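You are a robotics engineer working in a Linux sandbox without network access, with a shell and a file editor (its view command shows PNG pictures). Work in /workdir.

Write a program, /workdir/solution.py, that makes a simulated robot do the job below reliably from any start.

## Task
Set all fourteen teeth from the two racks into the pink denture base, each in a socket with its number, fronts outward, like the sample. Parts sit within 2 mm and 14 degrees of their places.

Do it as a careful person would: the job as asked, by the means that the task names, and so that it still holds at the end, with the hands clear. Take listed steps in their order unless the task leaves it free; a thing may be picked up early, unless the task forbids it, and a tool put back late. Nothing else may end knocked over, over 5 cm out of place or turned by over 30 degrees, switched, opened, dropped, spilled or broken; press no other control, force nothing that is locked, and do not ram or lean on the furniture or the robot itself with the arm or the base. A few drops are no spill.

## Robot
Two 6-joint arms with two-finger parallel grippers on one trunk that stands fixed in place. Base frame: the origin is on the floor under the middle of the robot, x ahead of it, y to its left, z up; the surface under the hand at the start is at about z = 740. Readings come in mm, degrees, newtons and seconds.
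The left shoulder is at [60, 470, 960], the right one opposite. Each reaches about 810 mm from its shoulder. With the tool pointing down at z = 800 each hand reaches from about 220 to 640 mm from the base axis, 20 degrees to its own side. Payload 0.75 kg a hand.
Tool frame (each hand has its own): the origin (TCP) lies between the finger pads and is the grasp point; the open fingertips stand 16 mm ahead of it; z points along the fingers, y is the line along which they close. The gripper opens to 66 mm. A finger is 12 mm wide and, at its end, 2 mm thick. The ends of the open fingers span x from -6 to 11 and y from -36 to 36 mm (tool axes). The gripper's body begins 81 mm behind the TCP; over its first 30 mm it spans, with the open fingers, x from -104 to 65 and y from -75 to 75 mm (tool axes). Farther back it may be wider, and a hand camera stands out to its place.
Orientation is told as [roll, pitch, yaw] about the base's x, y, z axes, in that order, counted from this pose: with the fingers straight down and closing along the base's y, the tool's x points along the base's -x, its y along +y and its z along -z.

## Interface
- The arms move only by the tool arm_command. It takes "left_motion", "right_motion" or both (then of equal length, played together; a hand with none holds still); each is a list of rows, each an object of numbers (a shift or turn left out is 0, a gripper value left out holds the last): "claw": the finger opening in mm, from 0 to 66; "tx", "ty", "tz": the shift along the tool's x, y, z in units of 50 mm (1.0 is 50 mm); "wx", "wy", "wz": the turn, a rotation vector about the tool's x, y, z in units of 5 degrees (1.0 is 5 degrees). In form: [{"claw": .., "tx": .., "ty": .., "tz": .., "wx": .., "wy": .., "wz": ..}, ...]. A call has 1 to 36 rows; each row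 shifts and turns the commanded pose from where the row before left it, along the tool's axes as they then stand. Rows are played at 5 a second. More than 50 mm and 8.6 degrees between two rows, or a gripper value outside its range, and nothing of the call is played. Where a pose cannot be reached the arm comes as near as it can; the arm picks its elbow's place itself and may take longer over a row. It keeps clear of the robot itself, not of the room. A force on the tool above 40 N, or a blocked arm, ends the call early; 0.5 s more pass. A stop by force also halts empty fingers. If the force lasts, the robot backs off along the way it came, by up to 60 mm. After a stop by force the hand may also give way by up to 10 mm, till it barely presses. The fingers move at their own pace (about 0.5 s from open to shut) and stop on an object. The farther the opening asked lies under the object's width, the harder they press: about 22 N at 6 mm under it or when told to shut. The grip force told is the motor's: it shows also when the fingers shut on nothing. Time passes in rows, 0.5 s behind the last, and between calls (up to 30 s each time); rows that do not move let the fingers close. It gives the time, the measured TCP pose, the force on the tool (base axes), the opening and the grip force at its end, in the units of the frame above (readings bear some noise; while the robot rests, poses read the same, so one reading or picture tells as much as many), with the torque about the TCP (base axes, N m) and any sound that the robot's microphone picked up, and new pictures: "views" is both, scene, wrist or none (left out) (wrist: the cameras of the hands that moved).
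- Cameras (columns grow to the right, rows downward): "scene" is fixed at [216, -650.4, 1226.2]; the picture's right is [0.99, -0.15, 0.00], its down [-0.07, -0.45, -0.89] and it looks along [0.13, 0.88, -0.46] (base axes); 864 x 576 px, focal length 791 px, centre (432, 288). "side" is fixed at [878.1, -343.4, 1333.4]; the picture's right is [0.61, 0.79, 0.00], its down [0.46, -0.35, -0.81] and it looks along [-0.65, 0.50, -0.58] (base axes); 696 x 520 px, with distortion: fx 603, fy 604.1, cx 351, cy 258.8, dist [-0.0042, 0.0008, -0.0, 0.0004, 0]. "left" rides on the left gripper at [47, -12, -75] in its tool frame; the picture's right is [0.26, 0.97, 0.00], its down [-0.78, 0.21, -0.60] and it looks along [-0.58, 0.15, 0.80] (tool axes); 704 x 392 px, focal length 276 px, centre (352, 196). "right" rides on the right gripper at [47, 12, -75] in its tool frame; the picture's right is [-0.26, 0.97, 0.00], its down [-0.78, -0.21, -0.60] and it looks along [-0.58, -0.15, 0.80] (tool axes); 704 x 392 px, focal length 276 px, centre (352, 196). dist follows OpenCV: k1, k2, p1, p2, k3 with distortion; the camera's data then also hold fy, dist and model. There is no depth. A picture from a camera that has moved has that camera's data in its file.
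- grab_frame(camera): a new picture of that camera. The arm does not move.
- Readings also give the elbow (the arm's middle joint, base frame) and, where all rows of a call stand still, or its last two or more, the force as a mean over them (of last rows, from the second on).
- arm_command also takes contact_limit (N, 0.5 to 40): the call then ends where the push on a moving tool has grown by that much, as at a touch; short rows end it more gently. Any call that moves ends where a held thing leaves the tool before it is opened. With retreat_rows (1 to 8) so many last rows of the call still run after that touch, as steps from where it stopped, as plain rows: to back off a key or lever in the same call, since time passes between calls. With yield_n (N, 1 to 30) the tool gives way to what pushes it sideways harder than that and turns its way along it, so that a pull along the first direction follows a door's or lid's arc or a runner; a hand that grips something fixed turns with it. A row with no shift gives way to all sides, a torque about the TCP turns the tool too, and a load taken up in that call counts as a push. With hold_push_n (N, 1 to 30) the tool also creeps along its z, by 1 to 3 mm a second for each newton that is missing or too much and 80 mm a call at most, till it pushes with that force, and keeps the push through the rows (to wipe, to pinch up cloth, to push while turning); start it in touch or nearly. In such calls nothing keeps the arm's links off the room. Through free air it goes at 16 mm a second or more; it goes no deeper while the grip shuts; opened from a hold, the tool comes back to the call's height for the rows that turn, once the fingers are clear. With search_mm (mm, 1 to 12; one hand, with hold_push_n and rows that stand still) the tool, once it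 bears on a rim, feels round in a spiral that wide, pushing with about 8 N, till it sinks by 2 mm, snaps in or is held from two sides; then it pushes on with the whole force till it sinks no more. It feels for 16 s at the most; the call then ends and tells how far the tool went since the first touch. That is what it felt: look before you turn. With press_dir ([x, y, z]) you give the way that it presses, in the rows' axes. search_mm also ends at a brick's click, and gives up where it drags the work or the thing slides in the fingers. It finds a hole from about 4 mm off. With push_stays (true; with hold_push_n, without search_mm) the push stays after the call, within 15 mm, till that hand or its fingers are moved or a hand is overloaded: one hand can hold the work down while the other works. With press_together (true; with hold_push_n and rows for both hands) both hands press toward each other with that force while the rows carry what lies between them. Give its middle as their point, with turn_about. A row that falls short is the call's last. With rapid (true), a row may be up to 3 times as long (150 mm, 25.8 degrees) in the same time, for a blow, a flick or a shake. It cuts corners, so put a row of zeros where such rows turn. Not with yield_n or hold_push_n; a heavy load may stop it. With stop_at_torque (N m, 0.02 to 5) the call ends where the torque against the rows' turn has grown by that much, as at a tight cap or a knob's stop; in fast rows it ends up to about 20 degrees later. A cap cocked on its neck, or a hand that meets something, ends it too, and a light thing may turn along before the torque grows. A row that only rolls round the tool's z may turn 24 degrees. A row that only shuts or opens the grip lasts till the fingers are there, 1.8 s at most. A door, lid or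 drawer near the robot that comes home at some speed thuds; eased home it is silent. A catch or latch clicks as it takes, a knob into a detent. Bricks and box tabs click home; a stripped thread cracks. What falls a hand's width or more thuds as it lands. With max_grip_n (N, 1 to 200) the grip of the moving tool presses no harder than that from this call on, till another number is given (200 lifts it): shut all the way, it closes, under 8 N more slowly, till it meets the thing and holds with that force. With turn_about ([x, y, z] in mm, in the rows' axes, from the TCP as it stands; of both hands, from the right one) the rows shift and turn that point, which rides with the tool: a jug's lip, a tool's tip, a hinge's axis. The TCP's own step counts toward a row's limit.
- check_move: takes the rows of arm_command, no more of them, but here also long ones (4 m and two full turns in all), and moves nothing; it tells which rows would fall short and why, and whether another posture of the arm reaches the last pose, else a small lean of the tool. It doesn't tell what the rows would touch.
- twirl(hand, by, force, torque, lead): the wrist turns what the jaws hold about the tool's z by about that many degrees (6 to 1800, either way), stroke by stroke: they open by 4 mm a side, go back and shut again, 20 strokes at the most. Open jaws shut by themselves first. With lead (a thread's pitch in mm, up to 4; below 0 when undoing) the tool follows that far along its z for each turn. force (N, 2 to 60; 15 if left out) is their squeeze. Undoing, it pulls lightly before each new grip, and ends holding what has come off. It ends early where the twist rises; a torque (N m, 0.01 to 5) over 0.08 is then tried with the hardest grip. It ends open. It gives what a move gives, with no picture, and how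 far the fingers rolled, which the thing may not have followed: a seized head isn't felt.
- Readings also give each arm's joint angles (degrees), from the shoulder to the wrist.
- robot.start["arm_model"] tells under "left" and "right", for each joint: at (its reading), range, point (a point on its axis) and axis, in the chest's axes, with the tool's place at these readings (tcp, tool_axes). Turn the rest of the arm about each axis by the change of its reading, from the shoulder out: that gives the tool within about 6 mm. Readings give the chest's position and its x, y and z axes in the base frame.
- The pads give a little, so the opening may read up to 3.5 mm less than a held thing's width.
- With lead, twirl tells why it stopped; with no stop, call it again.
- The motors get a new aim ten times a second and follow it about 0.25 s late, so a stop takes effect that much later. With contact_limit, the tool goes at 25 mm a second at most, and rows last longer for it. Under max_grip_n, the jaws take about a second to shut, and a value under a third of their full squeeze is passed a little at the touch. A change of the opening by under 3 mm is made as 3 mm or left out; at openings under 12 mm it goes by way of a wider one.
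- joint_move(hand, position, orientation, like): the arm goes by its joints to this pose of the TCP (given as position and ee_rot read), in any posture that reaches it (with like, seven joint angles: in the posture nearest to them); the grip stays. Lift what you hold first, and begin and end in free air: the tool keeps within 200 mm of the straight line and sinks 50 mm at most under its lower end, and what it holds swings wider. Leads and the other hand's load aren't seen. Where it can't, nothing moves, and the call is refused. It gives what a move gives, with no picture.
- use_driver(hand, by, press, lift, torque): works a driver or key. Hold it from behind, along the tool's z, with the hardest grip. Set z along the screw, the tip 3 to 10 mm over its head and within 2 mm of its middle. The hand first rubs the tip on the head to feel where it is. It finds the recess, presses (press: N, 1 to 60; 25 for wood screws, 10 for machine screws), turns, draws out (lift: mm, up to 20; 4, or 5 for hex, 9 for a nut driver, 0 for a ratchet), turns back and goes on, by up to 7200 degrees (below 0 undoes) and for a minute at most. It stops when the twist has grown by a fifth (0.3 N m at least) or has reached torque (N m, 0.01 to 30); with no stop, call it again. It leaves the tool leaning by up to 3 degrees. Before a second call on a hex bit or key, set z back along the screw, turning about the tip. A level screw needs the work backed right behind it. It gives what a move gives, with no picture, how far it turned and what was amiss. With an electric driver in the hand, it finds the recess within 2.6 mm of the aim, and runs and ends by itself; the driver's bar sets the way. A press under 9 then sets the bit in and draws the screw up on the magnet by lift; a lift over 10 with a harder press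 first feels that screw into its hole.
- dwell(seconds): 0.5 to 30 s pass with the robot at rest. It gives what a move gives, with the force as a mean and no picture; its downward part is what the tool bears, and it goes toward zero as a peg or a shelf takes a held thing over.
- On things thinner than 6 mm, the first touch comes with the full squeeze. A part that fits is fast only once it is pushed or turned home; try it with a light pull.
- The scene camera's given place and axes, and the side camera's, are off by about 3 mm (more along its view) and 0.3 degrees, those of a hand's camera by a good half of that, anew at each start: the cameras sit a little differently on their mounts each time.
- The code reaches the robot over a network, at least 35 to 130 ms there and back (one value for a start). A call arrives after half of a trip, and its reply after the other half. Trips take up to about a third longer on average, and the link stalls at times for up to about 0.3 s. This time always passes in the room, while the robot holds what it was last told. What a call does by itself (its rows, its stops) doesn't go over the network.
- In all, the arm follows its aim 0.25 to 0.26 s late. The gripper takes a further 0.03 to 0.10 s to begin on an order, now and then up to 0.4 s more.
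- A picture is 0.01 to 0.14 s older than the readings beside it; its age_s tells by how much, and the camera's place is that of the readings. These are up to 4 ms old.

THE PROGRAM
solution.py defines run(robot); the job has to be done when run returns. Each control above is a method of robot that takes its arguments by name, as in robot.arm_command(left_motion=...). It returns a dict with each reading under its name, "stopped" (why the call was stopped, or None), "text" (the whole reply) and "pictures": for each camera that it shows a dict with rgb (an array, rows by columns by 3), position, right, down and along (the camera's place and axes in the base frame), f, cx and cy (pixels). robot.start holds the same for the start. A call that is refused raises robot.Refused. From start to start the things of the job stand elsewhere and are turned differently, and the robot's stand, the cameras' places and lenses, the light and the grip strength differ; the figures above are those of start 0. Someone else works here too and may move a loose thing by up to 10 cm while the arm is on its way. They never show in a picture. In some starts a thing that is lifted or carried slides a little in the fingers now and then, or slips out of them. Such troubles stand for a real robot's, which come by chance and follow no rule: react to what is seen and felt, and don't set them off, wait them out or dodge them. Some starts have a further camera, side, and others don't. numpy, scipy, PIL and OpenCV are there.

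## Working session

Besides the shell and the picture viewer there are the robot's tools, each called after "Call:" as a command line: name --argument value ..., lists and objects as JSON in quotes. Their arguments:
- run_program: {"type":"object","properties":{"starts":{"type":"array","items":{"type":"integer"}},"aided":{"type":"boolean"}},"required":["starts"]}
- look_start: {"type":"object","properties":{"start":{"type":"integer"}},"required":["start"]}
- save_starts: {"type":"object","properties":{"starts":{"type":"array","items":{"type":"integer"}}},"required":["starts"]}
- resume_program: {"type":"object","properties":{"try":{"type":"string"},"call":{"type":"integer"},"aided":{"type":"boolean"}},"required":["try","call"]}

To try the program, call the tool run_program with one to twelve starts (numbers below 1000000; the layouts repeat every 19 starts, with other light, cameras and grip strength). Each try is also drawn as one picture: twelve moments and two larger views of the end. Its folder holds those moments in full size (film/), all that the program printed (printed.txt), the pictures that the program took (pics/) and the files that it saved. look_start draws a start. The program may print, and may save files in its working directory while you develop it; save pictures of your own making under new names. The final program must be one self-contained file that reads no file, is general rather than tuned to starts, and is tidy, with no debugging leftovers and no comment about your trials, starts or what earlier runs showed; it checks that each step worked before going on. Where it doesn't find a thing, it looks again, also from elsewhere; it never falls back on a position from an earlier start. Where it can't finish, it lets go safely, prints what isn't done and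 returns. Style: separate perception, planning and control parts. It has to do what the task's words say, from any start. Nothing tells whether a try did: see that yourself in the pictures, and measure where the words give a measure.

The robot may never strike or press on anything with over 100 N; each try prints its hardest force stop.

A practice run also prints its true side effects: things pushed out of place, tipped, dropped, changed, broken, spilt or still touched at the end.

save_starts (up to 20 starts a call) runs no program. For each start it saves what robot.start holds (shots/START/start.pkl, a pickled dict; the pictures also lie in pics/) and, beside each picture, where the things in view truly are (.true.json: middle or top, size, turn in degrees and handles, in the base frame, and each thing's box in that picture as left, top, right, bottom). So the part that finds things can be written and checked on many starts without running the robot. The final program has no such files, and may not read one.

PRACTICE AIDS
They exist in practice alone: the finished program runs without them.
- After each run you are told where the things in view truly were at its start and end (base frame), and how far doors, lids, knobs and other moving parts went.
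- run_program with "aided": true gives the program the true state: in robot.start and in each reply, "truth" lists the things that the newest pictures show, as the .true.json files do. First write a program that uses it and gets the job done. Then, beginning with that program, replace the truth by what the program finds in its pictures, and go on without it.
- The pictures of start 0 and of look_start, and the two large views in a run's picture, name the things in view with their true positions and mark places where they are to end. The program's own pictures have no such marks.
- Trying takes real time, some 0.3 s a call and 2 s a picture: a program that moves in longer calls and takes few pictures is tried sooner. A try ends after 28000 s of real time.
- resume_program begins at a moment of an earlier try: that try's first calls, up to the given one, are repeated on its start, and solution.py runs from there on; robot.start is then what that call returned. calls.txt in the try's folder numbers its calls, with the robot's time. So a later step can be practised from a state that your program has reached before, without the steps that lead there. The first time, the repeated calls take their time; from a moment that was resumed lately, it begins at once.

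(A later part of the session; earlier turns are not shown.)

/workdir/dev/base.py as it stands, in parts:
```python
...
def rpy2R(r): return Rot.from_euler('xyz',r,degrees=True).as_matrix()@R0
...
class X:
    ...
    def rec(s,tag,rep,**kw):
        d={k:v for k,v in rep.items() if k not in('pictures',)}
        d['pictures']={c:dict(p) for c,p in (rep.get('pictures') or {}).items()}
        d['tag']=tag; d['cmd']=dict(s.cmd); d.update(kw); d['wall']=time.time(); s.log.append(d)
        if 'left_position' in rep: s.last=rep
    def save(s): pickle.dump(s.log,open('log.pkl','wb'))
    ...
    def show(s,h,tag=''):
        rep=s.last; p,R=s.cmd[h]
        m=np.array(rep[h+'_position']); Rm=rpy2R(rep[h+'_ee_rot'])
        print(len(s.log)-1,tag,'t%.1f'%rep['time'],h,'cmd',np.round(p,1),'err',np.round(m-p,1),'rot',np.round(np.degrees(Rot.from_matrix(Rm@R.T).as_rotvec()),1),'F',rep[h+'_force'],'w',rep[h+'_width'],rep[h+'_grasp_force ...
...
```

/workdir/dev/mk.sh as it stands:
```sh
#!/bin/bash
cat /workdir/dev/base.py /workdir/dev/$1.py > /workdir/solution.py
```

```bash
cd /workdir; ls runs/003_start0 runs/003_start0/pics | head -80; head -70 runs/003_start0/printed.txt | cut -c1-400; head runs/003_start0/calls.txt | cut -c1-300
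```

```text
runs/003_start0:
calls.txt
film
film.png
log.pkl
pics
printed.txt
solution.py

runs/003_start0/pics:
000_left.json
000_left.png
000_right.json
000_right.png
000_scene.json
000_scene.png
000_side.json
000_side.png
001_right.json
001_right.png
003_right.json
003_right.png
004_right.json
004_right.png
006_right.json
006_right.png
009_right.json
009_right.png
011_right.json
011_right.png
011_scene.json
011_scene.png
012_right.json
012_right.png
013_right.json
013_right.png
017_right.json
017_right.png
019_right.json
019_right.png
021_right.json
021_right.png
022_right.json
022_right.png
023_right.json
023_right.png
024_right.json
024_right.png
026_right.json
026_right.png
027_side.json
027_side.png
/workdir/runs/003_start0 3.13.15 (main, Aug  5 2026, 12:25:43) [GCC 15.3.0] 2 ['Refused', 'start']
1 over t1.4 right cmd [300.   0. 950.] err [-1.  -3.6  4.5] rot [-0.2  0.   0. ] F [-6.0, -12.5, -3.3] w 66.0 0.1 
time: 1.4
left_position: [414.1, 302.3, 1064.3]
left_ee_rot: [0.2, 0.5, -0.1]
left_force: [-1.3, 0.7, -1.7]
left_torque: [0.04, -0.04, 0.03]
left_width: 66.0
left_grasp_force: 0.0
left_joint angles: [25.3, 6.7, 0.0, 80.8, 0.1, 93.1, 25.2]
left_elbow: [145.0, 430.0, 1251.0]
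right_position: [299.0, -3.6, 954.5]
right_ee_rot: [-0.2, 0.0, 0.0]
right_force: [-6.0, -12.5, -3.3]
right_torque: [-0.19, 0.18, -0.01]
right_width: 66.0
right_grasp_force: 0.1
right_joint angles: [62.9, 36.1, 0.0, 56.4, 0.0, 87.7, 62.9]
right_elbow: [162.0, -270.2, 1167.1]
right joints allow a turn about the tool's z of: [110.0, -230.0]
chest position: [0.1, -0.1, 959.9]
chest axes: [[1.0, 0.0, 0.0], [0.0, 1.0, 0.0], [0.0, 0.0, 1.0]]
dict_keys(['stopped', 'text', 'time', 'left_position', 'left_ee_rot', 'left_force', 'left_torque', 'left_width', 'left_grasp_force', 'left_joint angles', 'left_elbow', 'right_position', 'right_ee_rot', 'right_force', 'right_torque', 'right_width', 'right_grasp_force', 'right_joint angles', 'right_elbow', "right joints allow a turn about the tool's z of", 'chest position', 'chest axes', 'truth', 'p
2 again t2.8 right cmd [300.   0. 950.] err [-0.6 -2.5  4.6] rot [ 0.  -0.1  0. ] F [-5.4, -11.6, -1.4] w 66.0 0.1 
3 base880 t4.2 right cmd [324.  70. 880.] err [-3.8 -8.2 11.2] rot [ 0.2 -0.2  0. ] F [-4.6, -8.9, -0.9] w 66.0 0.0 
4 base840 t5.4 right cmd [324.  70. 840.] err [ -5.7 -11.5 -11.3] rot [-1.7  0.7  0.1] F [6.3, 14.2, -2.6] w 66.0 0.1 
5 base tilt t6.4 right cmd [324.  70. 850.] err [-6.  -8.3  1.8] rot [  0.2 -24.7   0. ] F [-3.3, -5.3, 2.1] w 66.0 0.0 
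6  t7.9 right cmd [324.  70. 880.] err [-16.6 -12.2 -20.2] rot [ -1.7 -23.7   0.4] F [6.0, 17.2, -2.2] w 66.0 0.1 
7  t9.3 right cmd [329. -31. 880.] err [-18.   -9.  -11.1] rot [ -1.2 -23.9   0.5] F [3.2, 10.6, -1.3] w 66.0 0.0 
8 inc800 t10.5 right cmd [329. -31. 800.] err [ 14.5 -11.2  10.1] rot [ -0.1 -24.3   0.2] F [-4.9, -8.4, 1.8] w 66.0 0.0 
9 inc780 t11.3 right cmd [329. -31. 780.] err [ 22.1 -11.3  11.8] rot [ -0.1 -24.3   0.3] F [-4.4, -8.3, 3.4] w 66.0 0.1 
10 inc yaw t13.9 right cmd [329. -31. 800.] err [ 16.4 -12.   -6.4] rot [ -0.7 -24.   -0.2] F [4.3, 7.3, -4.0] w 66.0 0.0 
11 inc yaw t14.7 right cmd [329. -31. 780.] err [ 22.2 -11.1  11. ] rot [  0.  -24.5  -0.1] F [-5.0, -8.4, 3.0] w 66.0 0.1 
12  t17.3 right cmd [329. -31. 850.] err [ -3.8 -12.9 -10.9] rot [ -1.  -24.    0.5] F [2.8, 6.7, -4.0] w 66.0 0.1 
13  t19.3 right cmd [ 472. -170.  850.] err [-20.3 -10.7  46.5] rot [ -1.1 -22.8   0.4] F [0.4, -0.2, -4.3] w 66.0 0.1 
14 molar t20.4 right cmd [ 472. -170.  780.] err [  7.7 -10.5  69.1] rot [  0.2 -24.    0.1] F [-7.8, -6.0, 2.4] w 66.0 0.2 
15  t21.6 right cmd [ 472. -170.  850.] err [-15.8 -10.8  49.4] rot [ -0.2 -23.7  -0. ] F [7.4, 6.0, -2.3] w 66.0 0.1 
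16 sample t23.0 right cmd [ 420. -275.  850.] err [-13.   -8.9  34.6] rot [  0.1 -23.4  -0.1] F [5.9, 5.3, -1.2] w 66.0 0.1 
17 sample t24.0 right cmd [ 420. -275.  815.] err [-1.3 -9.5 44.4] rot [  0.6 -24.3   0. ] F [-4.7, -3.1, 2.6] w 66.0 0.1 
18 claw t25.6 right cmd [ 420. -275.  850.] err [-12.8  -9.6  33.3] rot [  0.3 -23.5  -0.1] F [6.0, 3.2, -3.6] w 40.1 0.1 
19 claw t27.1 right cmd [ 420. -275.  850.] err [-12.7 -10.1  33.5] rot [  0.2 -23.6  -0.2] F [6.7, 2.5, -3.7] w 19.9 0.0 
20 claw t28.7 right cmd [ 420. -275.  850.] err [-13.5 -10.2  33.4] rot [  0.2 -23.7  -0.4] F [5.5, 4.6, -2.2] w 10.1 0.1 
21 claw t30.3 right cmd [ 420. -275.  850.] err [-14.7 -10.2  32.7] rot [  0.2 -23.3  -0.1] F [4.9, 3.5, -1.6] w 0.0 17.2 
dict_keys(['stopped', 'text', 'taken', 'truth', 'pictures']) taken
23 step t31.2 right cmd [ 421. -275.  850.] err [-15.7 -10.3  32.8] rot [  0.2 -23.3  -0.1] F [3.7, 2.8, -3.3] w 0.0 17.1 
24 step t32.0 right cmd [ 422. -275.  850.] err [-16.4 -10.7  33. ] rot [  0.2 -23.3  -0.2] F [0.3, 2.4, -2.3] w 0.0 17.1 
25 step t32.8 right cmd [ 423. -275.  850.] err [-17.1 -11.   33.4] rot [  0.2 -23.3  -0.1] F [-2.1, -0.9, -3.4] w 0.0 16.6 
26 step t33.6 right cmd [ 424. -275.  850.] err [-17.7 -11.2  33.7] rot [  0.2 -23.3  -0.1] F [-2.4, -0.5, -2.8] w 0.0 17.1 
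27 step t34.3 right cmd [ 423. -275.  850.] err [-16.5 -11.   34. ] rot [  0.3 -23.4  -0. ] F [-1.7, -0.4, -2.8] w 0.0 17.1 
28 step t35.1 right cmd [ 422. -275.  850.] err [-15.4 -10.9  34.2] rot [  0.3 -23.4  -0. ] F [1.5, 1.2, -1.9] w 0.0 17.6 
29 step t35.9 right cmd [ 421. -275.  850.] err [-14.1 -10.9  34.4] rot [  0.3 -23.5  -0.3] F [3.2, 1.5, -1.1] w 0.0 17.6 
30 step t36.6 right cmd [ 420. -275.  850.] err [-13.  -10.3  34.3] rot [  0.3 -23.5  -0.3] F [4.4, 2.7, -0.6] w 0.0 17.1 
31 step t37.4 right cmd [ 420. -274.  850.] err [-13.2 -10.9  34.3] rot [  0.4 -23.6  -0.3] F [3.7, 1.3, -0.6] w 0.0 17.6 
32 step t38.2 right cmd [ 420. -273.  850.] err [-13.6 -11.2  34.6] rot [  0.4 -23.6  -0.3] F [2.7, 1.3, -1.5] w 0.0 17.1 
33 step t39.0 right cmd [ 420. -272.  850.] err [-14.5 -11.1  34.6] rot [  0.5 -23.6  -0.3] F [0.0, -0.1, -1.8] w 0.0 17.0 
34 step t39.7 right cmd [ 420. -271.  850.] err [-14.6 -11.4  34.7] rot [  0.5 -23.7  -0.3] F [-1.5, -1.8, -2.9] w 0.0 17.7 
35 step t40.5 right cmd [ 420. -272.  850.] err [-14.5 -10.2  34.9] rot [  0.5 -23.7  -0.2] F [1.9, 1.1, -1.4] w 0.0 17.0 
36 step t41.2 right cmd [ 420. -273.  850.] err [-14.5  -9.2  35. ] rot [  0.5 -23.7  -0.2] F [3.4, 2.6, -0.8] w 0.0 17.6 
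37 step t42.0 right cmd [ 420. -274.  850.] err [-13.7  -9.4  35.1] rot [  0.4 -23.7  -0.2] F [1.9, 1.3, -0.4] w 0.0 17.4 
38 step t42.8 right cmd [ 420. -275.  850.] err [-13.7  -8.5  35.1] rot [  0.4 -23.7  -0.2] F [2.6, 2.6, -0.8] w 0.0 16.8 
39 step t43.6 right cmd [ 420. -275.  851.] err [-13.9  -8.8  33.9] rot [  0.4 -23.7  -0.2] F [5.6, 4.9, -1.9] w 0.0 17.4 
40 step t44.4 right cmd [ 420. -275.  852.] err [-14.2  -8.7  32.8] rot [  0.4 -23.7  -0.2] F [4.5, 3.2, -4.1] w 0.0 17.5 
41 step t45.1 right cmd [ 420. -275.  853.] err [-14.6  -8.9  31.6] rot [  0.4 -23.6  -0.2] F [4.6, 2.6, -4.2] w 0.0 17.4 
42 step t45.9 right cmd [ 420. -275.  854.] err [-15.1  -9.2  31.3] rot [  0.4 -23.5  -0.2] F [4.8, 2.9, -4.6] w 0.0 17.0 
43 step t46.8 right cmd [ 420. -275.  853.] err [-15.2  -9.2  32.3] rot [  0.4 -23.5  -0.2] F [4.9, 3.4, -3.5] w 0.0 17.1 
44 step t47.6 right cmd [ 420. -275.  852.] err [-15.2  -9.3  33.4] rot [  0.4 -23.5  -0.2] F [3.2, 3.0, -2.8] w 0.0 16.9 
45 step t48.4 right cmd [ 420. -275.  851.] err [-15.3  -9.3  34.4] rot [  0.4 -23.5  -0.2] F [3.7, 4.0, -0.9] w 0.0 17.8 
46 step t49.2 right cmd [ 420. -275.  850.] err [-14.7  -9.5  35.5] rot [  0.5 -23.6  -0.3] F [2.4, 2.9, -0.6] w 0.0 17.8 
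wall 54.84856986999512
1 1.4 s arm_command
2 2.8 s arm_command
3 4.2 s arm_command
4 5.4 s arm_command
5 6.4 s arm_command
6 7.9 s arm_command
7 9.3 s arm_command
8 10.5 s arm_command
9 11.3 s arm_command
10 13.9 s arm_command
```

```bash
cd /workdir; cat > dev/mont.py <<'E'
import sys
from PIL import Image, ImageDraw
# usage: mont.py out cols scale [crop l,t,r,b|-] files...
out,cols,sc,crop=sys.argv[1],int(sys.argv[2]),float(sys.argv[3]),sys.argv[4]
ims=[]
for f in sys.argv[5:]:
    im=Image.open(f).convert('RGB')
    if crop!='-': im=im.crop(tuple(map(int,crop.split(','))))
    im=im.resize((int(im.width*sc),int(im.height*sc)),Image.BICUBIC)
    ImageDraw.Draw(im).text((3,3),f.split('/')[-1][:-4],fill=(255,255,0)); ims.append(im)
w=max(i.width for i in ims);h=max(i.height for i in ims)
W=Image.new('RGB',(w*cols,h*((len(ims)+cols-1)//cols)))
for i,im in enumerate(ims): W.paste(im,((i%cols)*w,(i//cols)*h))
W.save(out)
E
P=runs/003_start0/pics; python3 dev/mont.py out/a.png 2 1.2 - $P/003_right.png $P/004_right.png $P/011_right.png $P/013_right.png $P/021_right.png $P/026_right.png
```

```text
(no output)
```

View /workdir/out/a.png

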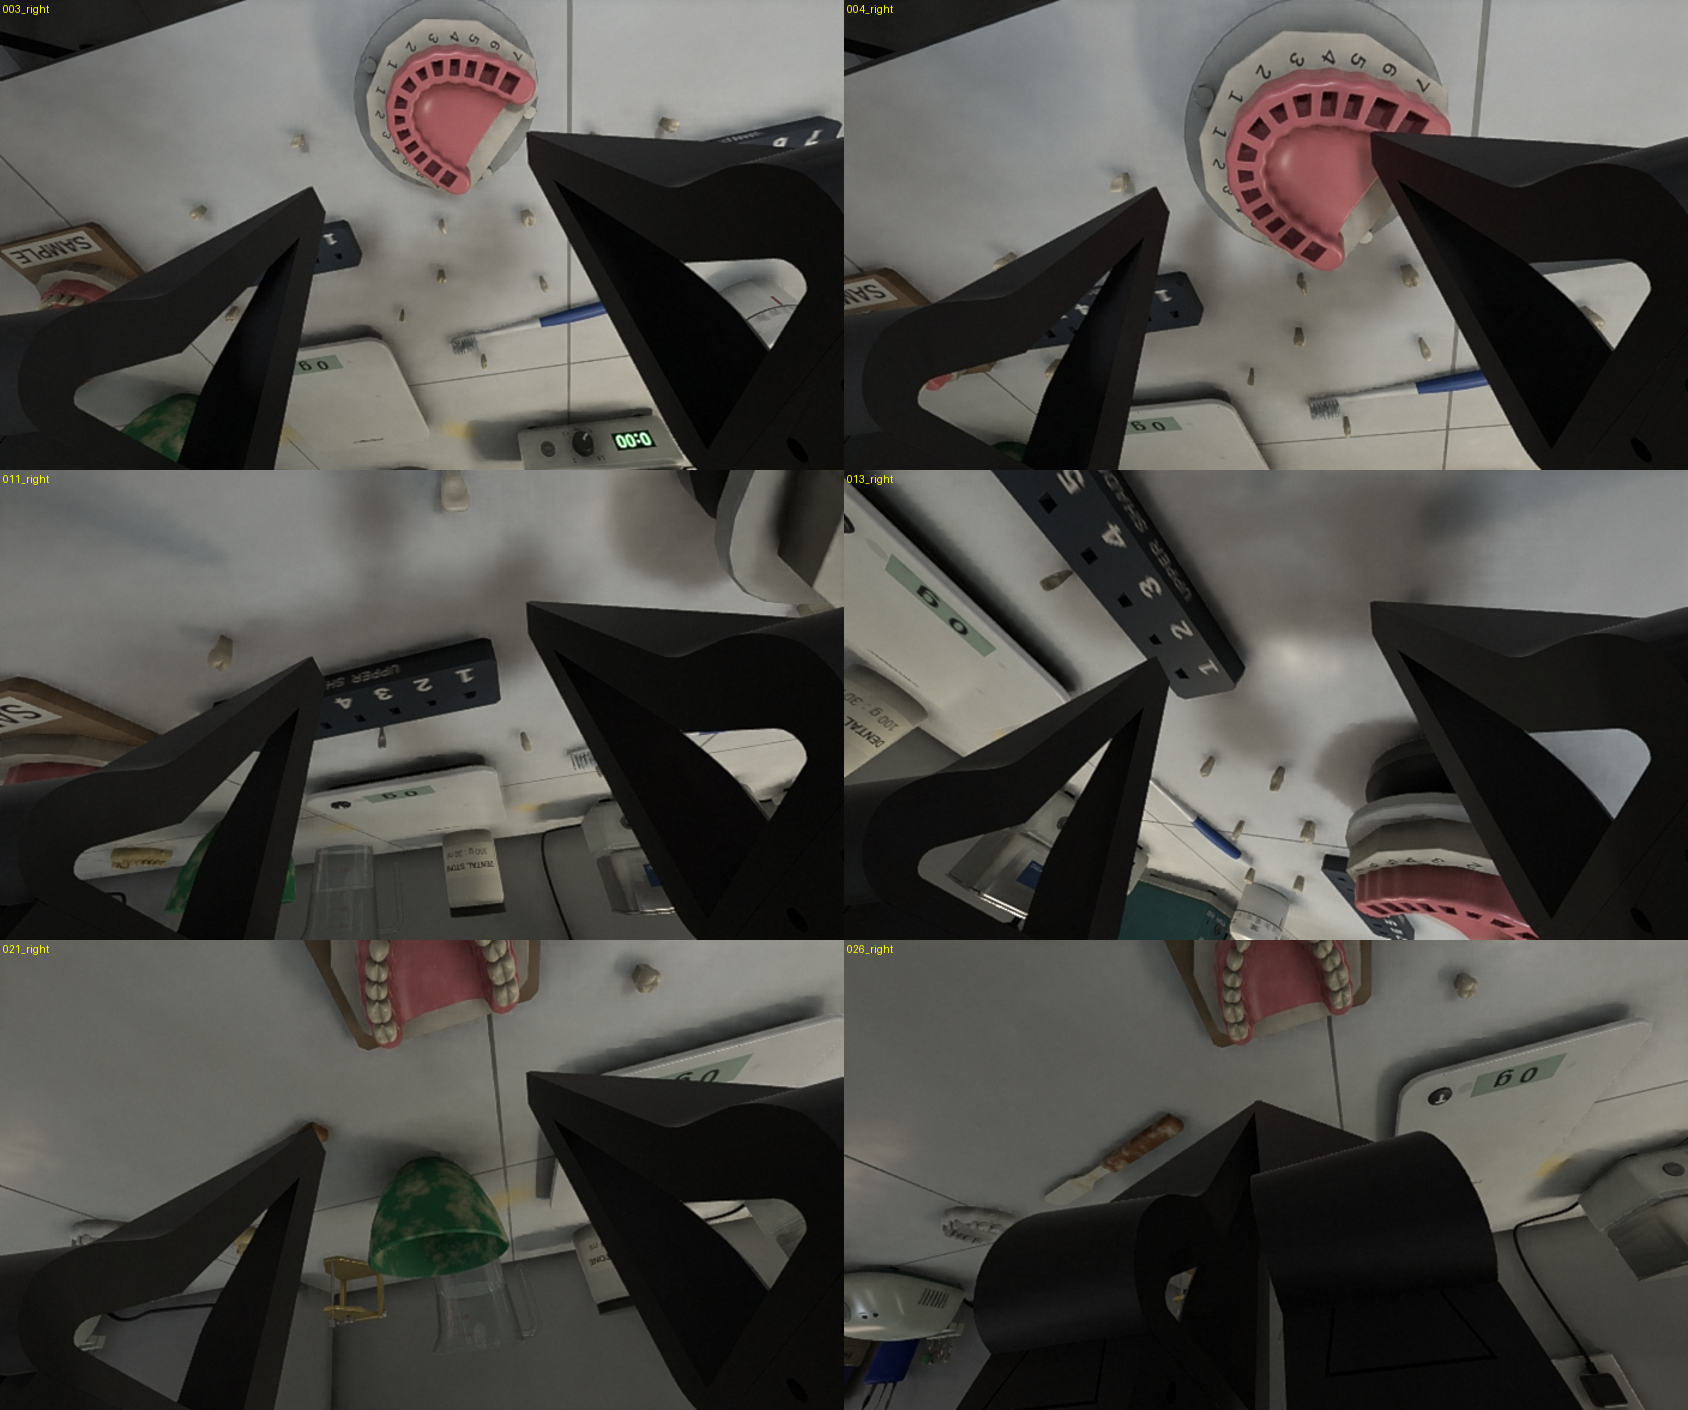

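```bash
cd /workdir; cat > dev/kin.py <<'E'
class Kin:
    J=[0,1,3,4,5,6]
    def __init__(s,model,chest):
        s.at=np.array(model['at'])[s.J]; s.rng=np.array(model['range'])[s.J]
        s.pt=np.array(model['point'])[s.J]+chest; ax=np.array(model['axis'])[s.J]; s.ax=ax/np.linalg.norm(ax,axis=1)[:,None]
        s.p0=np.array(model['tcp'])+chest; s.R0=Rot.from_matrix(np.array(model['tool_axes']).T).as_matrix()
    def fk(s,q,jac=False):
        R=np.eye(3);t=np.zeros(3);A=[];P=[]
        Rs=Rot.from_rotvec(s.ax*np.radians(q-s.at)[:,None]).as_matrix()
        for a,p,Ri in zip(s.ax,s.pt,Rs):
            A.append(R@a);P.append(R@p+t)
            t=t+R@(p-Ri@p);R=R@Ri
        p=R@s.p0+t;R=R@s.R0
        if not jac: return p,R
        A=np.array(A);P=np.array(P)
        return p,R,np.vstack([np.cross(A,p-P).T,A.T])*np.pi/180
    def ik(s,p,R,q):
        q=np.array(q,float)
        for i in range(40):
            pp,RR,J=s.fk(q,True)
            e=np.r_[p-pp,Rot.from_matrix(R@RR.T).as_rotvec()*200]
            if np.abs(e).max()<1e-3: return q
            J[3:]*=200
            d=np.linalg.solve(J.T@J+1e-4*np.eye(6),J.T@e)
            q+=d*min(1,20/np.abs(d).max())
        return None
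E
cat > dev/a1.py <<'E'
exec(open('dev/base.py').read());exec(open('dev/kin.py').read())
np.set_printoptions(suppress=True,linewidth=200,precision=2)
L=pickle.load(open('runs/003_start0/log.pkl','rb'))
K=Kin(L[0]['arm_model']['right'],np.array([0,0,960.]))
for d in L[:22]:
    q=np.array(d['right_joint angles'])[K.J]; p,R=K.fk(q)
    qc=K.ik(*d['cmd']['right'],q)
    print(d['tag'],q,p-d['right_position'],np.degrees(Rot.from_matrix(R@rpy2R(d['right_ee_rot']).T).as_rotvec()),None if qc is None else q-qc)
    for c,P in d['pictures'].items():
        if c=='right':
            Rm=rpy2R(d['right_ee_rot']); print('    cam',Rm.T@(P['position']-d['right_position']),np.round(Rm.T@P['right'],4).tolist(),np.round(Rm.T@P['along'],4).tolist(),P['position'].tolist(),P['age_s'])
print(L[5]['text'][:600])
E
python3 dev/a1.py
```

```text
start [61.6 24.7 57.1  0.1 99.  61.5] [-0.27  0.07  0.52] [0.04 0.02 0.06] [ 0.02 -0.02 -0.06  0.04  0.06 -0.04]
    cam [ 46.63  12.57 -75.84] [-0.2546, 0.967, -0.0003] [-0.5764, -0.1514, 0.803] [239.2, -39.8, 1126.2] 0.022
over [62.9 36.1 56.4  0.  87.7 62.9] [-0.28 -0.03 -0.04] [ 0.02  0.04 -0.05] [-0.04 -0.9   0.73 -0.04  0.35  0.01]
    cam [ 46.7   12.64 -75.84] [-0.2555, 0.9668, -0.0007] [-0.5763, -0.1518, 0.803] [252.3, 9.3, 1030.3] 0.014
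again [62.9 36.2 56.2  0.  87.6 62.9] [-0.19 -0.17 -0.01] [ 0.    0.05 -0.05] [-0.04 -0.8   0.53 -0.04  0.25  0.01]
base880 [63.9 63.5 16.8 -0.1 99.4 63.8] [ 0.53 -0.48  0.18] [ 0.03 -0.07  0.04] None
    cam [ 46.54  12.36 -75.82] [-0.2543, 0.9671, -0.0009] [-0.5768, -0.151, 0.8028] [273.4, 73.9, 966.9] 0.035
base840 [64.  63.5 28.9 -0.1 89.5 63.8] [-0.09 -0.01 -0.34] [-0.05 -0.    0.05] None
    cam [ 46.4   12.84 -75.65] [-0.2555, 0.9668, -0.0001] [-0.5763, -0.1521, 0.8029] [272.8, 73.5, 904.5] 0.039
base tilt [62.5 68.8 14.1  4.9 99.5 63.1] [-0.21 -0.16 -0.6 ] [-0.12  0.06 -0.03] None
    cam [ 46.47  12.83 -75.69] [-0.2557, 0.9668, 0.0004] [-0.5765, -0.1528, 0.8027] [278.7, 74.2, 931.5] 0.033
 [ 72.6  49.4  53.6 -24.2  72.7  78.6] [-0.05 -0.01 -0.11] [ 0.02 -0.01 -0.02] None
 [ 68.6  29.7  88.  -27.1  57.3  81.9] [-0.16  0.1   0.07] [ 0.01  0.01 -0.01] [ 10.11  -7.05  18.3  -27.14 -16.28  23.46]
inc800 [ 64.8  36.8  88.2 -29.9  48.2  83.4] [0.06 0.37 0.25] [ 0.03 -0.01  0.05] [  6.31  -6.38  13.94 -29.95 -14.39  24.97]
    cam [ 46.26  12.72 -75.33] [-0.2547, 0.967, -0.0004] [-0.576, -0.1515, 0.8032] [270.3, -29.6, 859.7] 0.028
inc780 [ 64.   39.4  87.5 -30.8  46.2  83.9] [-0.04  0.59  0.04] [ 0.11 -0.06  0.08] [  5.51  -5.79  12.82 -30.85 -13.96  25.47]
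    cam [ 46.33  12.72 -75.39] [-0.2555, 0.9668, -0.001] [-0.5763, -0.1515, 0.803] [277.8, -29.7, 841.4] 0.031
inc yaw [ 64.6  39.1  87.6 -30.4  47.5   6.5] [-0.05  0.2  -0.14] [ 0.02  0.05 -0.07] [  6.09  -4.07  13.33 -30.38 -15.1   26.03]
    cam [ 46.56  11.78 -75.59] [-0.2561, 0.9667, -0.0013] [-0.5767, -0.1518, 0.8028] [295.0, -85.1, 854.5] 0.04
inc yaw [ 64.   39.5  87.6 -31.1  46.1   6.6] [ 0.17 -0.09 -0.22] [ 0.    0.03 -0.05] [  5.49  -5.69  12.92 -31.08 -14.07  26.13]
    cam [ 46.7   11.54 -75.65] [-0.2555, 0.9668, -0.0013] [-0.5771, -0.1514, 0.8026] [300.7, -85.4, 851.1] 0.033
 [ 66.8  32.7  89.2 -28.5  52.7  82.7] [-0.14 -0.23  0.12] [-0.03  0.   -0.06] [  8.31  -6.13  17.23 -28.54 -16.52  24.27]
 [ 43.   21.   96.4 -21.8  48.2  55.1] [0.06 0.34 0.13] [ 0.01 -0.11  0.08] [  6.94 -16.8   22.54 -21.83 -20.18  19.1 ]
molar [ 40.4  28.2  95.1 -23.7  40.3  56.3] [ 0.38 -0.23 -0.1 ] [ 0.05 -0.02 -0.08] [  4.34 -16.06  18.58 -23.73 -18.96  20.3 ]
    cam [ 46.45  12.89 -75.04] [-0.2558, 0.9667, -0.0008] [-0.576, -0.1517, 0.8033] [406.7, -168.0, 898.8] 0.028
 [ 42.5  20.8  96.4 -21.8  47.2  55.2] [ 0.07  0.03 -0.32] [0.02 0.07 0.03] [  6.44 -17.    22.54 -21.83 -21.18  19.2 ]
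sample [ 34.8   5.8 122.2 -23.4  34.7  52.2] [-0.01  0.01 -0.24] [-0.01 -0.03 -0.04] [  6.36 -14.97  18.55 -23.43 -20.92  23.82]
    cam [ 46.7   12.5  -75.43] [-0.2561, 0.9666, -0.0002] [-0.5765, -0.1525, 0.8027] [334.2, -271.4, 935.3] 0.02
sample [ 33.6  10.2 122.5 -26.6  29.1  54.8] [-0.12  0.46 -0.38] [0.05 0.06 0.05] [  5.16 -14.54  17.27 -26.63 -20.97  26.42]
    cam [ 46.41  12.86 -75.25] [-0.2552, 0.9669, -0.0005] [-0.5755, -0.1514, 0.8036] [345.4, -272.3, 909.0] 0.014
claw [ 34.6   5.8 122.5 -23.3  34.1  52. ] [-0.11  0.17 -0.07] [ 0.05 -0.01  0.09] [  6.16 -14.97  18.85 -23.33 -21.52  23.62]
    cam [ 46.4   12.44 -75.4 ] [-0.2547, 0.967, -0.0011] [-0.5763, -0.1508, 0.8032] [334.6, -272.3, 934.0] 0.033
claw [ 34.6   5.8 122.5 -23.7  34.2  52.4] [ 0.16 -0.09 -0.11] [-0.03 -0.03 -0.02] [  6.16 -14.97  18.85 -23.73 -21.42  24.02]
    cam [ 46.53  12.71 -75.4 ] [-0.2553, 0.9669, -0.0001] [-0.5763, -0.152, 0.8031] [334.5, -272.4, 934.0] 0.029
claw [ 34.7   5.7 122.7 -23.8  34.1  52.8] [ 0.02  0.11 -0.23] [-0.01  0.05  0.06] [  6.26 -15.07  19.05 -23.83 -21.52  24.42]
    cam [ 46.46  12.66 -75.48] [-0.2548, 0.967, -0.0003] [-0.5759, -0.1515, 0.8033] [333.7, -272.3, 933.9] 0.025
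claw [ 34.7   5.6 122.7 -23.2  34.3  52. ] [0.09 0.36 0.61] [ 0.06 -0.04  0.  ] [  6.26 -15.17  19.05 -23.23 -21.32  23.62]
    cam [ 46.54  12.74 -75.75] [-0.2559, 0.9667, -0.0002] [-0.5761, -0.1523, 0.8031] [332.6, -272.6, 933.9] 0.021
time: 6.4
left_position: [414.2, 302.3, 1064.3]
left_ee_rot: [0.2, 0.5, -0.1]
left_force: [-0.5, 0.3, -0.1]
left_torque: [0.02, -0.05, 0.04]
left_width: 66.0
left_grasp_force: 0.1
left_joint angles: [25.3, 6.7, 0.0, 80.8, 0.1, 93.1, 25.2]
left_elbow: [145.0, 430.0, 1251.0]
right_position: [318.0, 61.7, 851.8]
right_ee_rot: [0.2, 5.3, 0.1]
right_force: [-3.3, -5.3, 2.1]
right_torque: [0.21, -0.12, -0.08]
right_width: 66.0
right_grasp_force: 0.0
right_joint angles: [62.5, 68.8, 0.0, 14.1, 4.9, 99.5, 63.1]
right_elbow: [199.0, -203.0, 1013.1]
right hand out of reach, approached as far as the arm 
```

```bash
cd /workdir; cat dev/kin.py >> dev/base.py; cat >> dev/base.py <<'E'
def kins(robot): return {h:Kin(robot.start['arm_model'][h],np.array([0,0,960.])) for h in('left','right')}
def qof(rep,h): return np.array(rep[h+'_joint angles'])[Kin.J]
def sync(x,h,p,rpy):
    rep=x.r.joint_move(hand=h,position=[float(v) for v in p],orientation=[float(v) for v in rpy]); x.cmd[h]=(np.array(p,float),rpy2R(rpy)); x.rec('sync',rep,hand=h); x.show(h,'sync')
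def qgo(x,h,K,qs,tag='',**kw):
    rows=[]
    for q in qs:
        p,R=K.fk(q); rows+=x.rows(h,p,R); x.cmd[h]=(p,R)
    rep=x.r.arm_command(**{h+'_motion':rows},**kw); x.rec(tag,rep,hand=h,qc=np.array(qs[-1])); return rep
E
cat > dev/e2.py <<'E'
def run(robot):
    x=X(robot); t0=time.time(); KK=kins(robot); rng=np.random.default_rng(0)
    try:
        for h,P in (('right',[[420,-200,880],[400,-20,870]]),('left',[[430,100,870]])):
            K=KK[h]
            for p in P:
                sync(x,h,p,[0,0,0])
                q0=K.ik(*x.cmd[h],qof(x.last,h)); q=q0.copy()
                # slow triangle
                for k in list(range(0,9))+list(range(7,-9,-1))+list(range(-7,1)):
                    q=q0+k*0.3*np.array([.5,1,1,1,1,1]); qgo(x,h,K,[q],'tri')
                # creep
                for sg in (1,-1):
                    q=q0+sg*2.5*np.array([1,1,-1,1,1,1]); qgo(x,h,K,[q],'big')
                    for t in (0.5,0.5,1,2,4,8):
                        x.rec('dwell',robot.dwell(seconds=t),hand=h,qc=q.copy())
                for k in range(25):
                    q=q0+rng.uniform(-1,1,6)*2; qgo(x,h,K,[q],'rand')
                for k in range(6):
                    q=q0+rng.uniform(-1,1,6)*2; d=np.array([.5,1,-1,1,1,1])
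                    qgo(x,h,K,[q+d*a*(-1)**i for i,a in enumerate(np.linspace(2,0,9)) for _ in range(1+k%2)],'dither')
            if h=='right': sync(x,h,[350,-300,950],[0,0,0])
    finally:
        x.save(); print('wall',time.time()-t0)
E
dev/mk.sh e2
```

```text
(no output)
```

Call:
run_program --starts '[0]'

```text
start 0: the program ran to its end; ended at 337 s after 238 calls; force stops 0; side effects: none; picture: runs/004_start0/film.png
truly, at the start (base frame, mm): pink denture base middle [324.0, 70.0, 772.0], turned -43.0 degrees; central incisor middle [329.0, -31.0, 749.0], turned 78.0 degrees; lateral incisor middle [514.0, -11.0, 748.0], turned -126.0 degrees; canine middle [606.0, 56.0, 749.0], turned 53.0 degrees; premolar middle [378.0, 210.0, 748.0], turned 68.0 degrees; premolar middle [376.0, 165.0, 748.0], turned 129.0 degrees; molar middle [492.0, 230.0, 748.0], turned -69.0 degrees; molar middle [561.0, 237.0, 748.0], turned 3.0 degrees; central incisor middle [420.0, 49.0, 749.0], turned -174.0 degrees; lateral incisor middle [461.0, -101.0, 748.0], turned 70.0 degrees; canine middle [503.0, 125.0, 749.0], turned 90.0 degrees; premolar middle [363.0, -132.0, 748.0], turned -72.0 degrees; premolar middle [472.0, 37.0, 748.0], turned -15.0 degrees; molar middle [429.0, 115.0, 748.0], turned 7.0 degrees; molar middle [472.0, -170.0, 748.0], turned -104.0 degrees; dial middle [580.0, 310.0, 788.0], turned to 0.0 degrees (shut 0.0, open 355.0)
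truly, at the end (base frame, mm): pink denture base middle [324.0, 70.0, 772.0], turned -43.0 degrees; central incisor middle [329.0, -31.0, 749.0], turned 78.0 degrees; lateral incisor middle [514.0, -11.0, 748.0], turned -126.0 degrees; canine middle [606.0, 56.0, 749.0], turned 53.0 degrees; premolar middle [378.0, 210.0, 748.0], turned 68.0 degrees; premolar middle [376.0, 165.0, 748.0], turned 129.0 degrees; molar middle [492.0, 230.0, 748.0], turned -69.0 degrees; molar middle [561.0, 237.0, 748.0], turned 3.0 degrees; central incisor middle [420.0, 49.0, 749.0], turned -174.0 degrees; lateral incisor middle [461.0, -101.0, 748.0], turned 70.0 degrees; canine middle [503.0, 125.0, 749.0], turned 90.0 degrees; premolar middle [363.0, -132.0, 748.0], turned -72.0 degrees; premolar middle [472.0, 37.0, 748.0], turned -15.0 degrees; molar middle [429.0, 115.0, 748.0], turned 7.0 degrees; molar middle [472.0, -170.0, 748.0], turned -104.0 degrees; tooth rack middle [420.0, 240.0, 746.0], turned -90.0 degrees
truly, parts that move: dial turns from 0 (shut) to 355 (open) degrees: 0 at the start, 0 to 0 on the way, 0 at the end
1 sync t1.5 right cmd [ 420. -200.  880.] err [-0.8  0.8 -1.6] rot [-0.2  0.4  0.1] F [1.6, 1.4, 2.6] w 66.0 0.1 
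80 sync t112.6 right cmd [400. -20. 870.] err [-1.  -3.9 -8.5] rot [-0.8  0.7  0. ] F [-9.5, -13.3, -1.1] w 66.0 0.1 
159 sync t226.3 right cmd [ 350. -300.  950.] err [-0.6  0.3 -9.6] rot [-1.3  1.5 -0.2] F [7.3, 3.9, 0.5] w 66.0 0.0 
160 sync t227.7 left cmd [430. 100. 870.] err [-3.4  4.5 -6.5] rot [ 0.8  0.9 -0.2] F [-8.0, 7.0, 0.8] w 66.0 0.1 
wall 343.1587748527527
```

```bash
cd /workdir; cat > dev/a2.py <<'E'
exec(open('dev/base.py').read())
np.set_printoptions(suppress=True,linewidth=200,precision=2,formatter={'float':lambda v:'%6.2f'%v})
L=pickle.load(open('runs/004_start0/log.pkl','rb'))
prev=None
for i,d in enumerate(L[:80]):
    if 'qc' not in d: continue
    h=d['hand'];q=qof(d,h)
    if prev is None: q0=d['qc']
    print(i,'%-6s'%d['tag'],'%5.1f'%d['time'],d['qc']-q0,q-q0,q-d['qc'])
    prev=d
E
python3 dev/a2.py
```

```text
2 tri      2.2 [  0.00   0.00   0.00   0.00   0.00   0.00] [  0.03   0.33  -0.14   0.17   0.27  -0.11] [  0.03   0.33  -0.14   0.17   0.27  -0.11]
3 tri      3.0 [  0.15   0.30   0.30   0.30   0.30   0.30] [  0.03   0.53   0.26   0.37   0.07   0.09] [ -0.12   0.23  -0.04   0.07  -0.23  -0.21]
4 tri      3.8 [  0.30   0.60   0.60   0.60   0.60   0.60] [  0.23   0.83   0.66   0.37   0.27   0.79] [ -0.07   0.23   0.06  -0.23  -0.33   0.19]
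5 tri      4.6 [  0.45   0.90   0.90   0.90   0.90   0.90] [  0.43   1.13   0.86   0.67   0.67   0.79] [ -0.02   0.23  -0.04  -0.23  -0.23  -0.11]
6 tri      5.3 [  0.60   1.20   1.20   1.20   1.20   1.20] [  0.43   1.43   1.06   1.07   1.17   1.19] [ -0.17   0.23  -0.14  -0.13  -0.03  -0.01]
7 tri      6.2 [  0.75   1.50   1.50   1.50   1.50   1.50] [  0.73   1.63   1.66   1.37   1.17   1.49] [ -0.02   0.13   0.16  -0.13  -0.33  -0.01]
8 tri      6.9 [  0.90   1.80   1.80   1.80   1.80   1.80] [  0.83   1.93   1.96   1.57   1.37   1.69] [ -0.07   0.13   0.16  -0.23  -0.43  -0.11]
9 tri      7.7 [  1.05   2.10   2.10   2.10   2.10   2.10] [  0.93   2.43   2.06   1.87   2.07   2.09] [ -0.12   0.33  -0.04  -0.23  -0.03  -0.01]
10 tri      8.5 [  1.20   2.40   2.40   2.40   2.40   2.40] [  1.13   2.43   2.66   2.27   2.07   2.49] [ -0.07   0.03   0.26  -0.13  -0.33   0.09]
11 tri      9.3 [  1.05   2.10   2.10   2.10   2.10   2.10] [  1.13   2.53   2.66   2.27   2.07   2.19] [  0.08   0.43   0.56   0.17  -0.03   0.09]
12 tri     10.0 [  0.90   1.80   1.80   1.80   1.80   1.80] [  1.03   2.53   2.66   1.87   1.97   1.89] [  0.13   0.73   0.86   0.07   0.17   0.09]
13 tri     10.9 [  0.75   1.50   1.50   1.50   1.50   1.50] [  0.93   2.53   2.36   1.47   1.77   1.79] [  0.18   1.03   0.86  -0.03   0.27   0.29]
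14 tri     11.7 [  0.60   1.20   1.20   1.20   1.20   1.20] [  0.73   2.53   1.96   1.37   1.57   1.19] [  0.13   1.33   0.76   0.17   0.37  -0.01]
15 tri     12.4 [  0.45   0.90   0.90   0.90   0.90   0.90] [  0.63   2.43   1.66   0.97   1.17   1.19] [  0.18   1.53   0.76   0.07   0.27   0.29]
16 tri     13.3 [  0.30   0.60   0.60   0.60   0.60   0.60] [  0.53   2.43   1.06   0.57   1.07   0.79] [  0.23   1.83   0.46  -0.03   0.47   0.19]
17 tri     14.1 [  0.15   0.30   0.30   0.30   0.30   0.30] [  0.23   2.43   1.06   0.57   0.47   0.59] [  0.08   2.13   0.76   0.27   0.17   0.29]
18 tri     14.9 [  0.00   0.00   0.00   0.00   0.00   0.00] [  0.13   2.33   0.66   0.17   0.37   0.19] [  0.13   2.33   0.66   0.17   0.37   0.19]
19 tri     15.8 [ -0.15  -0.30  -0.30  -0.30  -0.30  -0.30] [  0.03   2.23  -0.14  -0.23   0.27  -0.21] [  0.18   2.53   0.16   0.07   0.57   0.09]
20 tri     16.5 [ -0.30  -0.60  -0.60  -0.60  -0.60  -0.60] [ -0.07   1.73  -0.14  -0.53  -0.23  -0.21] [  0.23   2.33   0.46   0.07   0.37   0.39]
21 tri     17.3 [ -0.45  -0.90  -0.90  -0.90  -0.90  -0.90] [ -0.17   1.53  -0.34  -0.83  -0.43  -0.61] [  0.28   2.43   0.56   0.07   0.47   0.29]
22 tri     18.2 [ -0.60  -1.20  -1.20  -1.20  -1.20  -1.20] [ -0.37   1.23  -0.64  -1.23  -0.83  -1.01] [  0.23   2.43   0.56  -0.03   0.37   0.19]
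23 tri     18.9 [ -0.75  -1.50  -1.50  -1.50  -1.50  -1.50] [ -0.57   0.83  -0.64  -1.43  -1.43  -1.01] [  0.18   2.33   0.86   0.07   0.07   0.49]
24 tri     19.7 [ -0.90  -1.80  -1.80  -1.80  -1.80  -1.80] [ -0.67   0.63  -1.14  -1.63  -1.43  -1.51] [  0.23   2.43   0.66   0.17   0.37   0.29]
25 tri     20.5 [ -1.05  -2.10  -2.10  -2.10  -2.10  -2.10] [ -0.87   0.43  -1.54  -1.93  -1.63  -2.11] [  0.18   2.53   0.56   0.17   0.47  -0.01]
26 tri     21.3 [ -1.20  -2.40  -2.40  -2.40  -2.40  -2.40] [ -1.07   0.13  -1.74  -2.33  -1.93  -2.11] [  0.13   2.53   0.66   0.07   0.47   0.29]
27 tri     22.0 [ -1.05  -2.10  -2.10  -2.10  -2.10  -2.10] [ -1.07   0.03  -1.74  -2.33  -2.03  -2.11] [ -0.02   2.13   0.36  -0.23   0.07  -0.01]
28 tri     22.8 [ -0.90  -1.80  -1.80  -1.80  -1.80  -1.80] [ -0.97   0.03  -1.74  -2.13  -2.03  -1.71] [ -0.07   1.83   0.06  -0.33  -0.23   0.09]
29 tri     23.6 [ -0.75  -1.50  -1.50  -1.50  -1.50  -1.50] [ -0.87   0.03  -1.64  -1.43  -1.63  -1.51] [ -0.12   1.53  -0.14   0.07  -0.13  -0.01]
30 tri     24.4 [ -0.60  -1.20  -1.20  -1.20  -1.20  -1.20] [ -0.67   0.03  -1.24  -1.13  -1.33  -1.21] [ -0.07   1.23  -0.04   0.07  -0.13  -0.01]
31 tri     25.2 [ -0.45  -0.90  -0.90  -0.90  -0.90  -0.90] [ -0.57   0.03  -0.74  -0.83  -1.33  -1.21] [ -0.12   0.93   0.16   0.07  -0.43  -0.31]
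32 tri     26.2 [ -0.30  -0.60  -0.60  -0.60  -0.60  -0.60] [ -0.27   0.03  -0.54  -0.83  -0.93  -0.41] [  0.03   0.63   0.06  -0.23  -0.33   0.19]
33 tri     27.0 [ -0.15  -0.30  -0.30  -0.30  -0.30  -0.30] [ -0.27   0.03  -0.34  -0.33  -0.43  -0.51] [ -0.12   0.33  -0.04  -0.03  -0.13  -0.21]
34 tri     28.0 [  0.00   0.00   0.00   0.00   0.00   0.00] [ -0.17   0.03   0.16  -0.03  -0.23  -0.11] [ -0.17   0.03   0.16  -0.03  -0.23  -0.11]
35 big     28.7 [  2.50   2.50  -2.50   2.50   2.50   2.50] [  2.33   2.63  -1.44   2.27   2.07   2.29] [ -0.17   0.13   1.06  -0.23  -0.43  -0.21]
36 dwell   29.8 [  2.50   2.50  -2.50   2.50   2.50   2.50] [  2.43   2.73  -1.64   2.27   2.17   2.29] [ -0.07   0.23   0.86  -0.23  -0.33  -0.21]
37 dwell   30.9 [  2.50   2.50  -2.50   2.50   2.50   2.50] [  2.43   2.73  -1.74   2.27   2.17   2.29] [ -0.07   0.23   0.76  -0.23  -0.33  -0.21]
38 dwell   32.4 [  2.50   2.50  -2.50   2.50   2.50   2.50] [  2.43   2.83  -1.74   2.27   2.17   2.29] [ -0.07   0.33   0.76  -0.23  -0.33  -0.21]
39 dwell   35.0 [  2.50   2.50  -2.50   2.50   2.50   2.50] [  2.43   2.83  -1.84   2.27   2.27   2.29] [ -0.07   0.33   0.66  -0.23  -0.23  -0.21]
40 dwell   39.6 [  2.50   2.50  -2.50   2.50   2.50   2.50] [  2.53   2.93  -1.94   2.37   2.27   2.29] [  0.03   0.43   0.56  -0.13  -0.23  -0.21]
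41 dwell   48.2 [  2.50   2.50  -2.50   2.50   2.50   2.50] [  2.53   3.03  -2.04   2.37   2.37   2.29] [  0.03   0.53   0.46  -0.13  -0.13  -0.21]
42 big     49.1 [ -2.50  -2.50   2.50  -2.50  -2.50  -2.50] [ -2.47   0.13   1.96  -2.23  -2.03  -2.31] [  0.03   2.63  -0.54   0.27   0.47   0.19]
43 dwell   50.2 [ -2.50  -2.50   2.50  -2.50  -2.50  -2.50] [ -2.57   0.03   2.06  -2.23  -2.03  -2.41] [ -0.07   2.53  -0.44   0.27   0.47   0.09]
44 dwell   51.2 [ -2.50  -2.50   2.50  -2.50  -2.50  -2.50] [ -2.57  -0.07   2.16  -2.23  -2.13  -2.41] [ -0.07   2.43  -0.34   0.27   0.37   0.09]
45 dwell   52.8 [ -2.50  -2.50   2.50  -2.50  -2.50  -2.50] [ -2.57  -0.07   2.16  -2.23  -2.13  -2.41] [ -0.07   2.43  -0.34   0.27   0.37   0.09]
46 dwell   55.4 [ -2.50  -2.50   2.50  -2.50  -2.50  -2.50] [ -2.57  -0.17   2.36  -2.43  -2.23  -2.61] [ -0.07   2.33  -0.14   0.07   0.27  -0.11]
47 dwell   59.9 [ -2.50  -2.50   2.50  -2.50  -2.50  -2.50] [ -2.67  -0.27   2.46  -2.43  -2.33  -2.61] [ -0.17   2.23  -0.04   0.07   0.17  -0.11]
48 dwell   68.5 [ -2.50  -2.50   2.50  -2.50  -2.50  -2.50] [ -2.57  -0.47   2.46  -2.53  -2.33  -2.61] [ -0.07   2.03  -0.04  -0.03   0.17  -0.11]
49 rand    69.3 [  0.55  -0.92  -1.84  -1.93   1.25   1.65] [  0.13  -0.47  -1.04  -1.83   0.77   1.19] [ -0.41   0.45   0.79   0.10  -0.48  -0.46]
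50 rand    70.1 [  0.43   0.92   0.17   1.74   1.26  -1.99] [  0.43   1.33  -0.04   1.47   0.97  -1.91] [  0.01   0.41  -0.22  -0.27  -0.29   0.08]
51 rand    70.8 [  1.43  -1.87   0.92  -1.30   1.45   0.17] [  1.33   0.73   0.66  -1.03   1.17   0.09] [ -0.09   2.59  -0.26   0.27  -0.28  -0.07]
52 rand    71.8 [ -0.80  -0.31  -1.89  -1.50   0.68   0.59] [ -0.47   0.63  -1.24  -1.43   1.07   0.79] [  0.34   0.94   0.65   0.07   0.39   0.20]
53 rand    72.8 [  0.46  -0.47   1.99   1.92   0.74   0.60] [  0.43   0.63   1.56   1.47   0.87   0.79] [ -0.03   1.09  -0.43  -0.46   0.13   0.19]
54 rand    73.6 [  0.75  -0.44  -1.46   0.89   0.10  -0.76] [  0.63   0.63  -1.04   0.97   0.67  -0.51] [ -0.12   1.07   0.42   0.08   0.57   0.25]
55 rand    74.5 [ -0.06   1.56   1.74  -0.57   0.29  -0.71] [  0.13   1.63   1.66  -0.43   0.47  -0.71] [  0.19   0.07  -0.08   0.14   0.19   0.01]
56 rand    75.6 [  0.38  -0.65  -0.43   1.56  -1.09   0.49] [  0.33   1.63   0.16   1.37  -0.53   0.59] [ -0.04   2.28   0.59  -0.19   0.57   0.10]
57 rand    76.6 [ -1.66   1.33   1.15  -1.04   1.51  -1.77] [ -1.57   1.53   1.36  -0.93   1.07  -1.61] [  0.10   0.20   0.21   0.11  -0.43   0.16]
58 rand    77.8 [ -0.66  -1.40  -0.20   1.19  -1.08  -1.79] [ -0.77   0.83   0.56   1.07  -0.83  -1.91] [ -0.11   2.23   0.76  -0.12   0.25  -0.12]
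59 rand    78.6 [ -0.38  -1.21  -1.64   0.32  -0.81   0.69] [ -0.47   0.73  -0.44   0.37  -0.93   0.39] [ -0.08   1.93   1.20   0.05  -0.12  -0.30]
60 rand    79.6 [ -1.20   1.77  -0.54  -1.58   0.52   1.71] [ -0.97   1.73  -0.44  -1.43   0.27   1.59] [  0.24  -0.04   0.10   0.15  -0.24  -0.12]
61 rand    80.5 [ -0.24   1.82  -0.00  -0.30   0.48   1.98] [ -0.27   2.13  -0.24  -0.73   0.47   1.99] [ -0.03   0.31  -0.24  -0.43  -0.01   0.01]
62 rand    81.2 [  1.80  -0.16   1.03  -0.01   0.12   1.14] [  1.73   2.13   0.96  -0.13   0.27   1.39] [ -0.06   2.29  -0.07  -0.12   0.16   0.25]
63 rand    82.0 [ -0.34   0.94   0.84   1.73  -1.54   0.92] [ -0.17   2.13   1.16   1.67  -1.43   0.99] [  0.18   1.19   0.31  -0.06   0.12   0.08]
64 rand    82.8 [  1.71   1.87  -1.94   1.45   1.92   1.83] [  1.53   2.13  -1.14   1.37   1.67   1.79] [ -0.17   0.26   0.80  -0.09  -0.25  -0.04]
65 rand    83.7 [ -1.40   1.89   1.56   1.29  -0.08  -1.07] [ -1.27   2.13   1.76   1.27   0.07  -0.71] [  0.14   0.24   0.20  -0.02   0.15   0.36]
66 rand    84.5 [  1.21   1.69  -0.94   0.16  -0.23   1.72] [  1.03   2.13   0.06   0.27  -0.23   1.59] [ -0.17   0.43   0.99   0.11   0.00  -0.13]
67 rand    85.6 [ -1.84   0.93   0.46  -1.89   0.88  -1.94] [ -1.77   2.13   0.56  -1.73   0.57  -1.91] [  0.07   1.20   0.10   0.15  -0.30   0.03]
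68 rand    86.3 [  1.03   0.05   1.72  -1.74   1.37  -1.73] [  0.83   2.13   1.76  -1.63   1.07  -1.81] [ -0.20   2.08   0.04   0.10  -0.29  -0.07]
69 rand    87.1 [ -0.62  -0.28   1.86   0.25  -0.96  -1.03] [ -0.27   1.93   1.96  -0.13  -0.43  -1.01] [  0.36   2.21   0.09  -0.38   0.54   0.03]
70 rand    88.1 [  1.55  -1.10  -1.50  -0.85   0.34   0.22] [  1.43   1.23  -0.74  -0.83   0.07   0.19] [ -0.12   2.32   0.76   0.01  -0.27  -0.02]
71 rand    88.9 [  1.24   0.24  -0.85  -0.35   1.27   0.51] [  1.43   1.23  -0.84  -0.63   0.87   0.59] [  0.20   0.99   0.00  -0.28  -0.40   0.09]
72 rand    89.6 [  1.84  -0.52   0.21   0.38   1.39  -1.42] [  1.63   1.23   0.16   0.37   1.27  -1.31] [ -0.20   1.75  -0.05  -0.01  -0.12   0.11]
73 rand    90.4 [ -0.37   1.64  -1.83   1.29  -0.34   1.32] [ -0.17   1.83  -0.94   1.17  -0.03   1.39] [  0.21   0.19   0.89  -0.12   0.31   0.07]
74 dither  92.8 [ -1.96  -0.54  -1.69   0.61  -0.90   0.81] [ -1.87   0.93  -0.94   0.47  -1.03   0.99] [  0.10   1.47   0.74  -0.14  -0.12   0.18]
75 dither  97.1 [  1.78  -1.49   1.46  -1.76  -0.48  -0.28] [  2.03  -0.57   2.16  -1.83  -0.43  -0.11] [  0.26   0.92   0.70  -0.07   0.05   0.17]
76 dither  99.7 [ -0.04   1.91   1.10  -0.76  -0.92   1.45] [  0.13   2.63   1.86  -0.73  -1.33   1.49] [  0.18   0.72   0.76   0.03  -0.40   0.04]
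77 dither 104.1 [  1.53   0.04  -0.62   1.98  -0.74  -1.27] [  1.53   1.23  -0.14   2.07  -0.83  -1.21] [  0.01   1.19   0.48   0.09  -0.09   0.06]
78 dither 106.7 [  1.52   1.25   0.67   1.83   1.70   0.99] [  1.73   2.43   1.26   1.67   1.57   1.19] [  0.21   1.18   0.59  -0.17  -0.13   0.20]
79 dither 111.0 [  1.44  -1.01  -1.44   0.68   0.86  -1.33] [  1.53   0.03  -0.54   0.37   0.47  -1.21] [  0.09   1.04   0.89  -0.31  -0.38   0.12]
```

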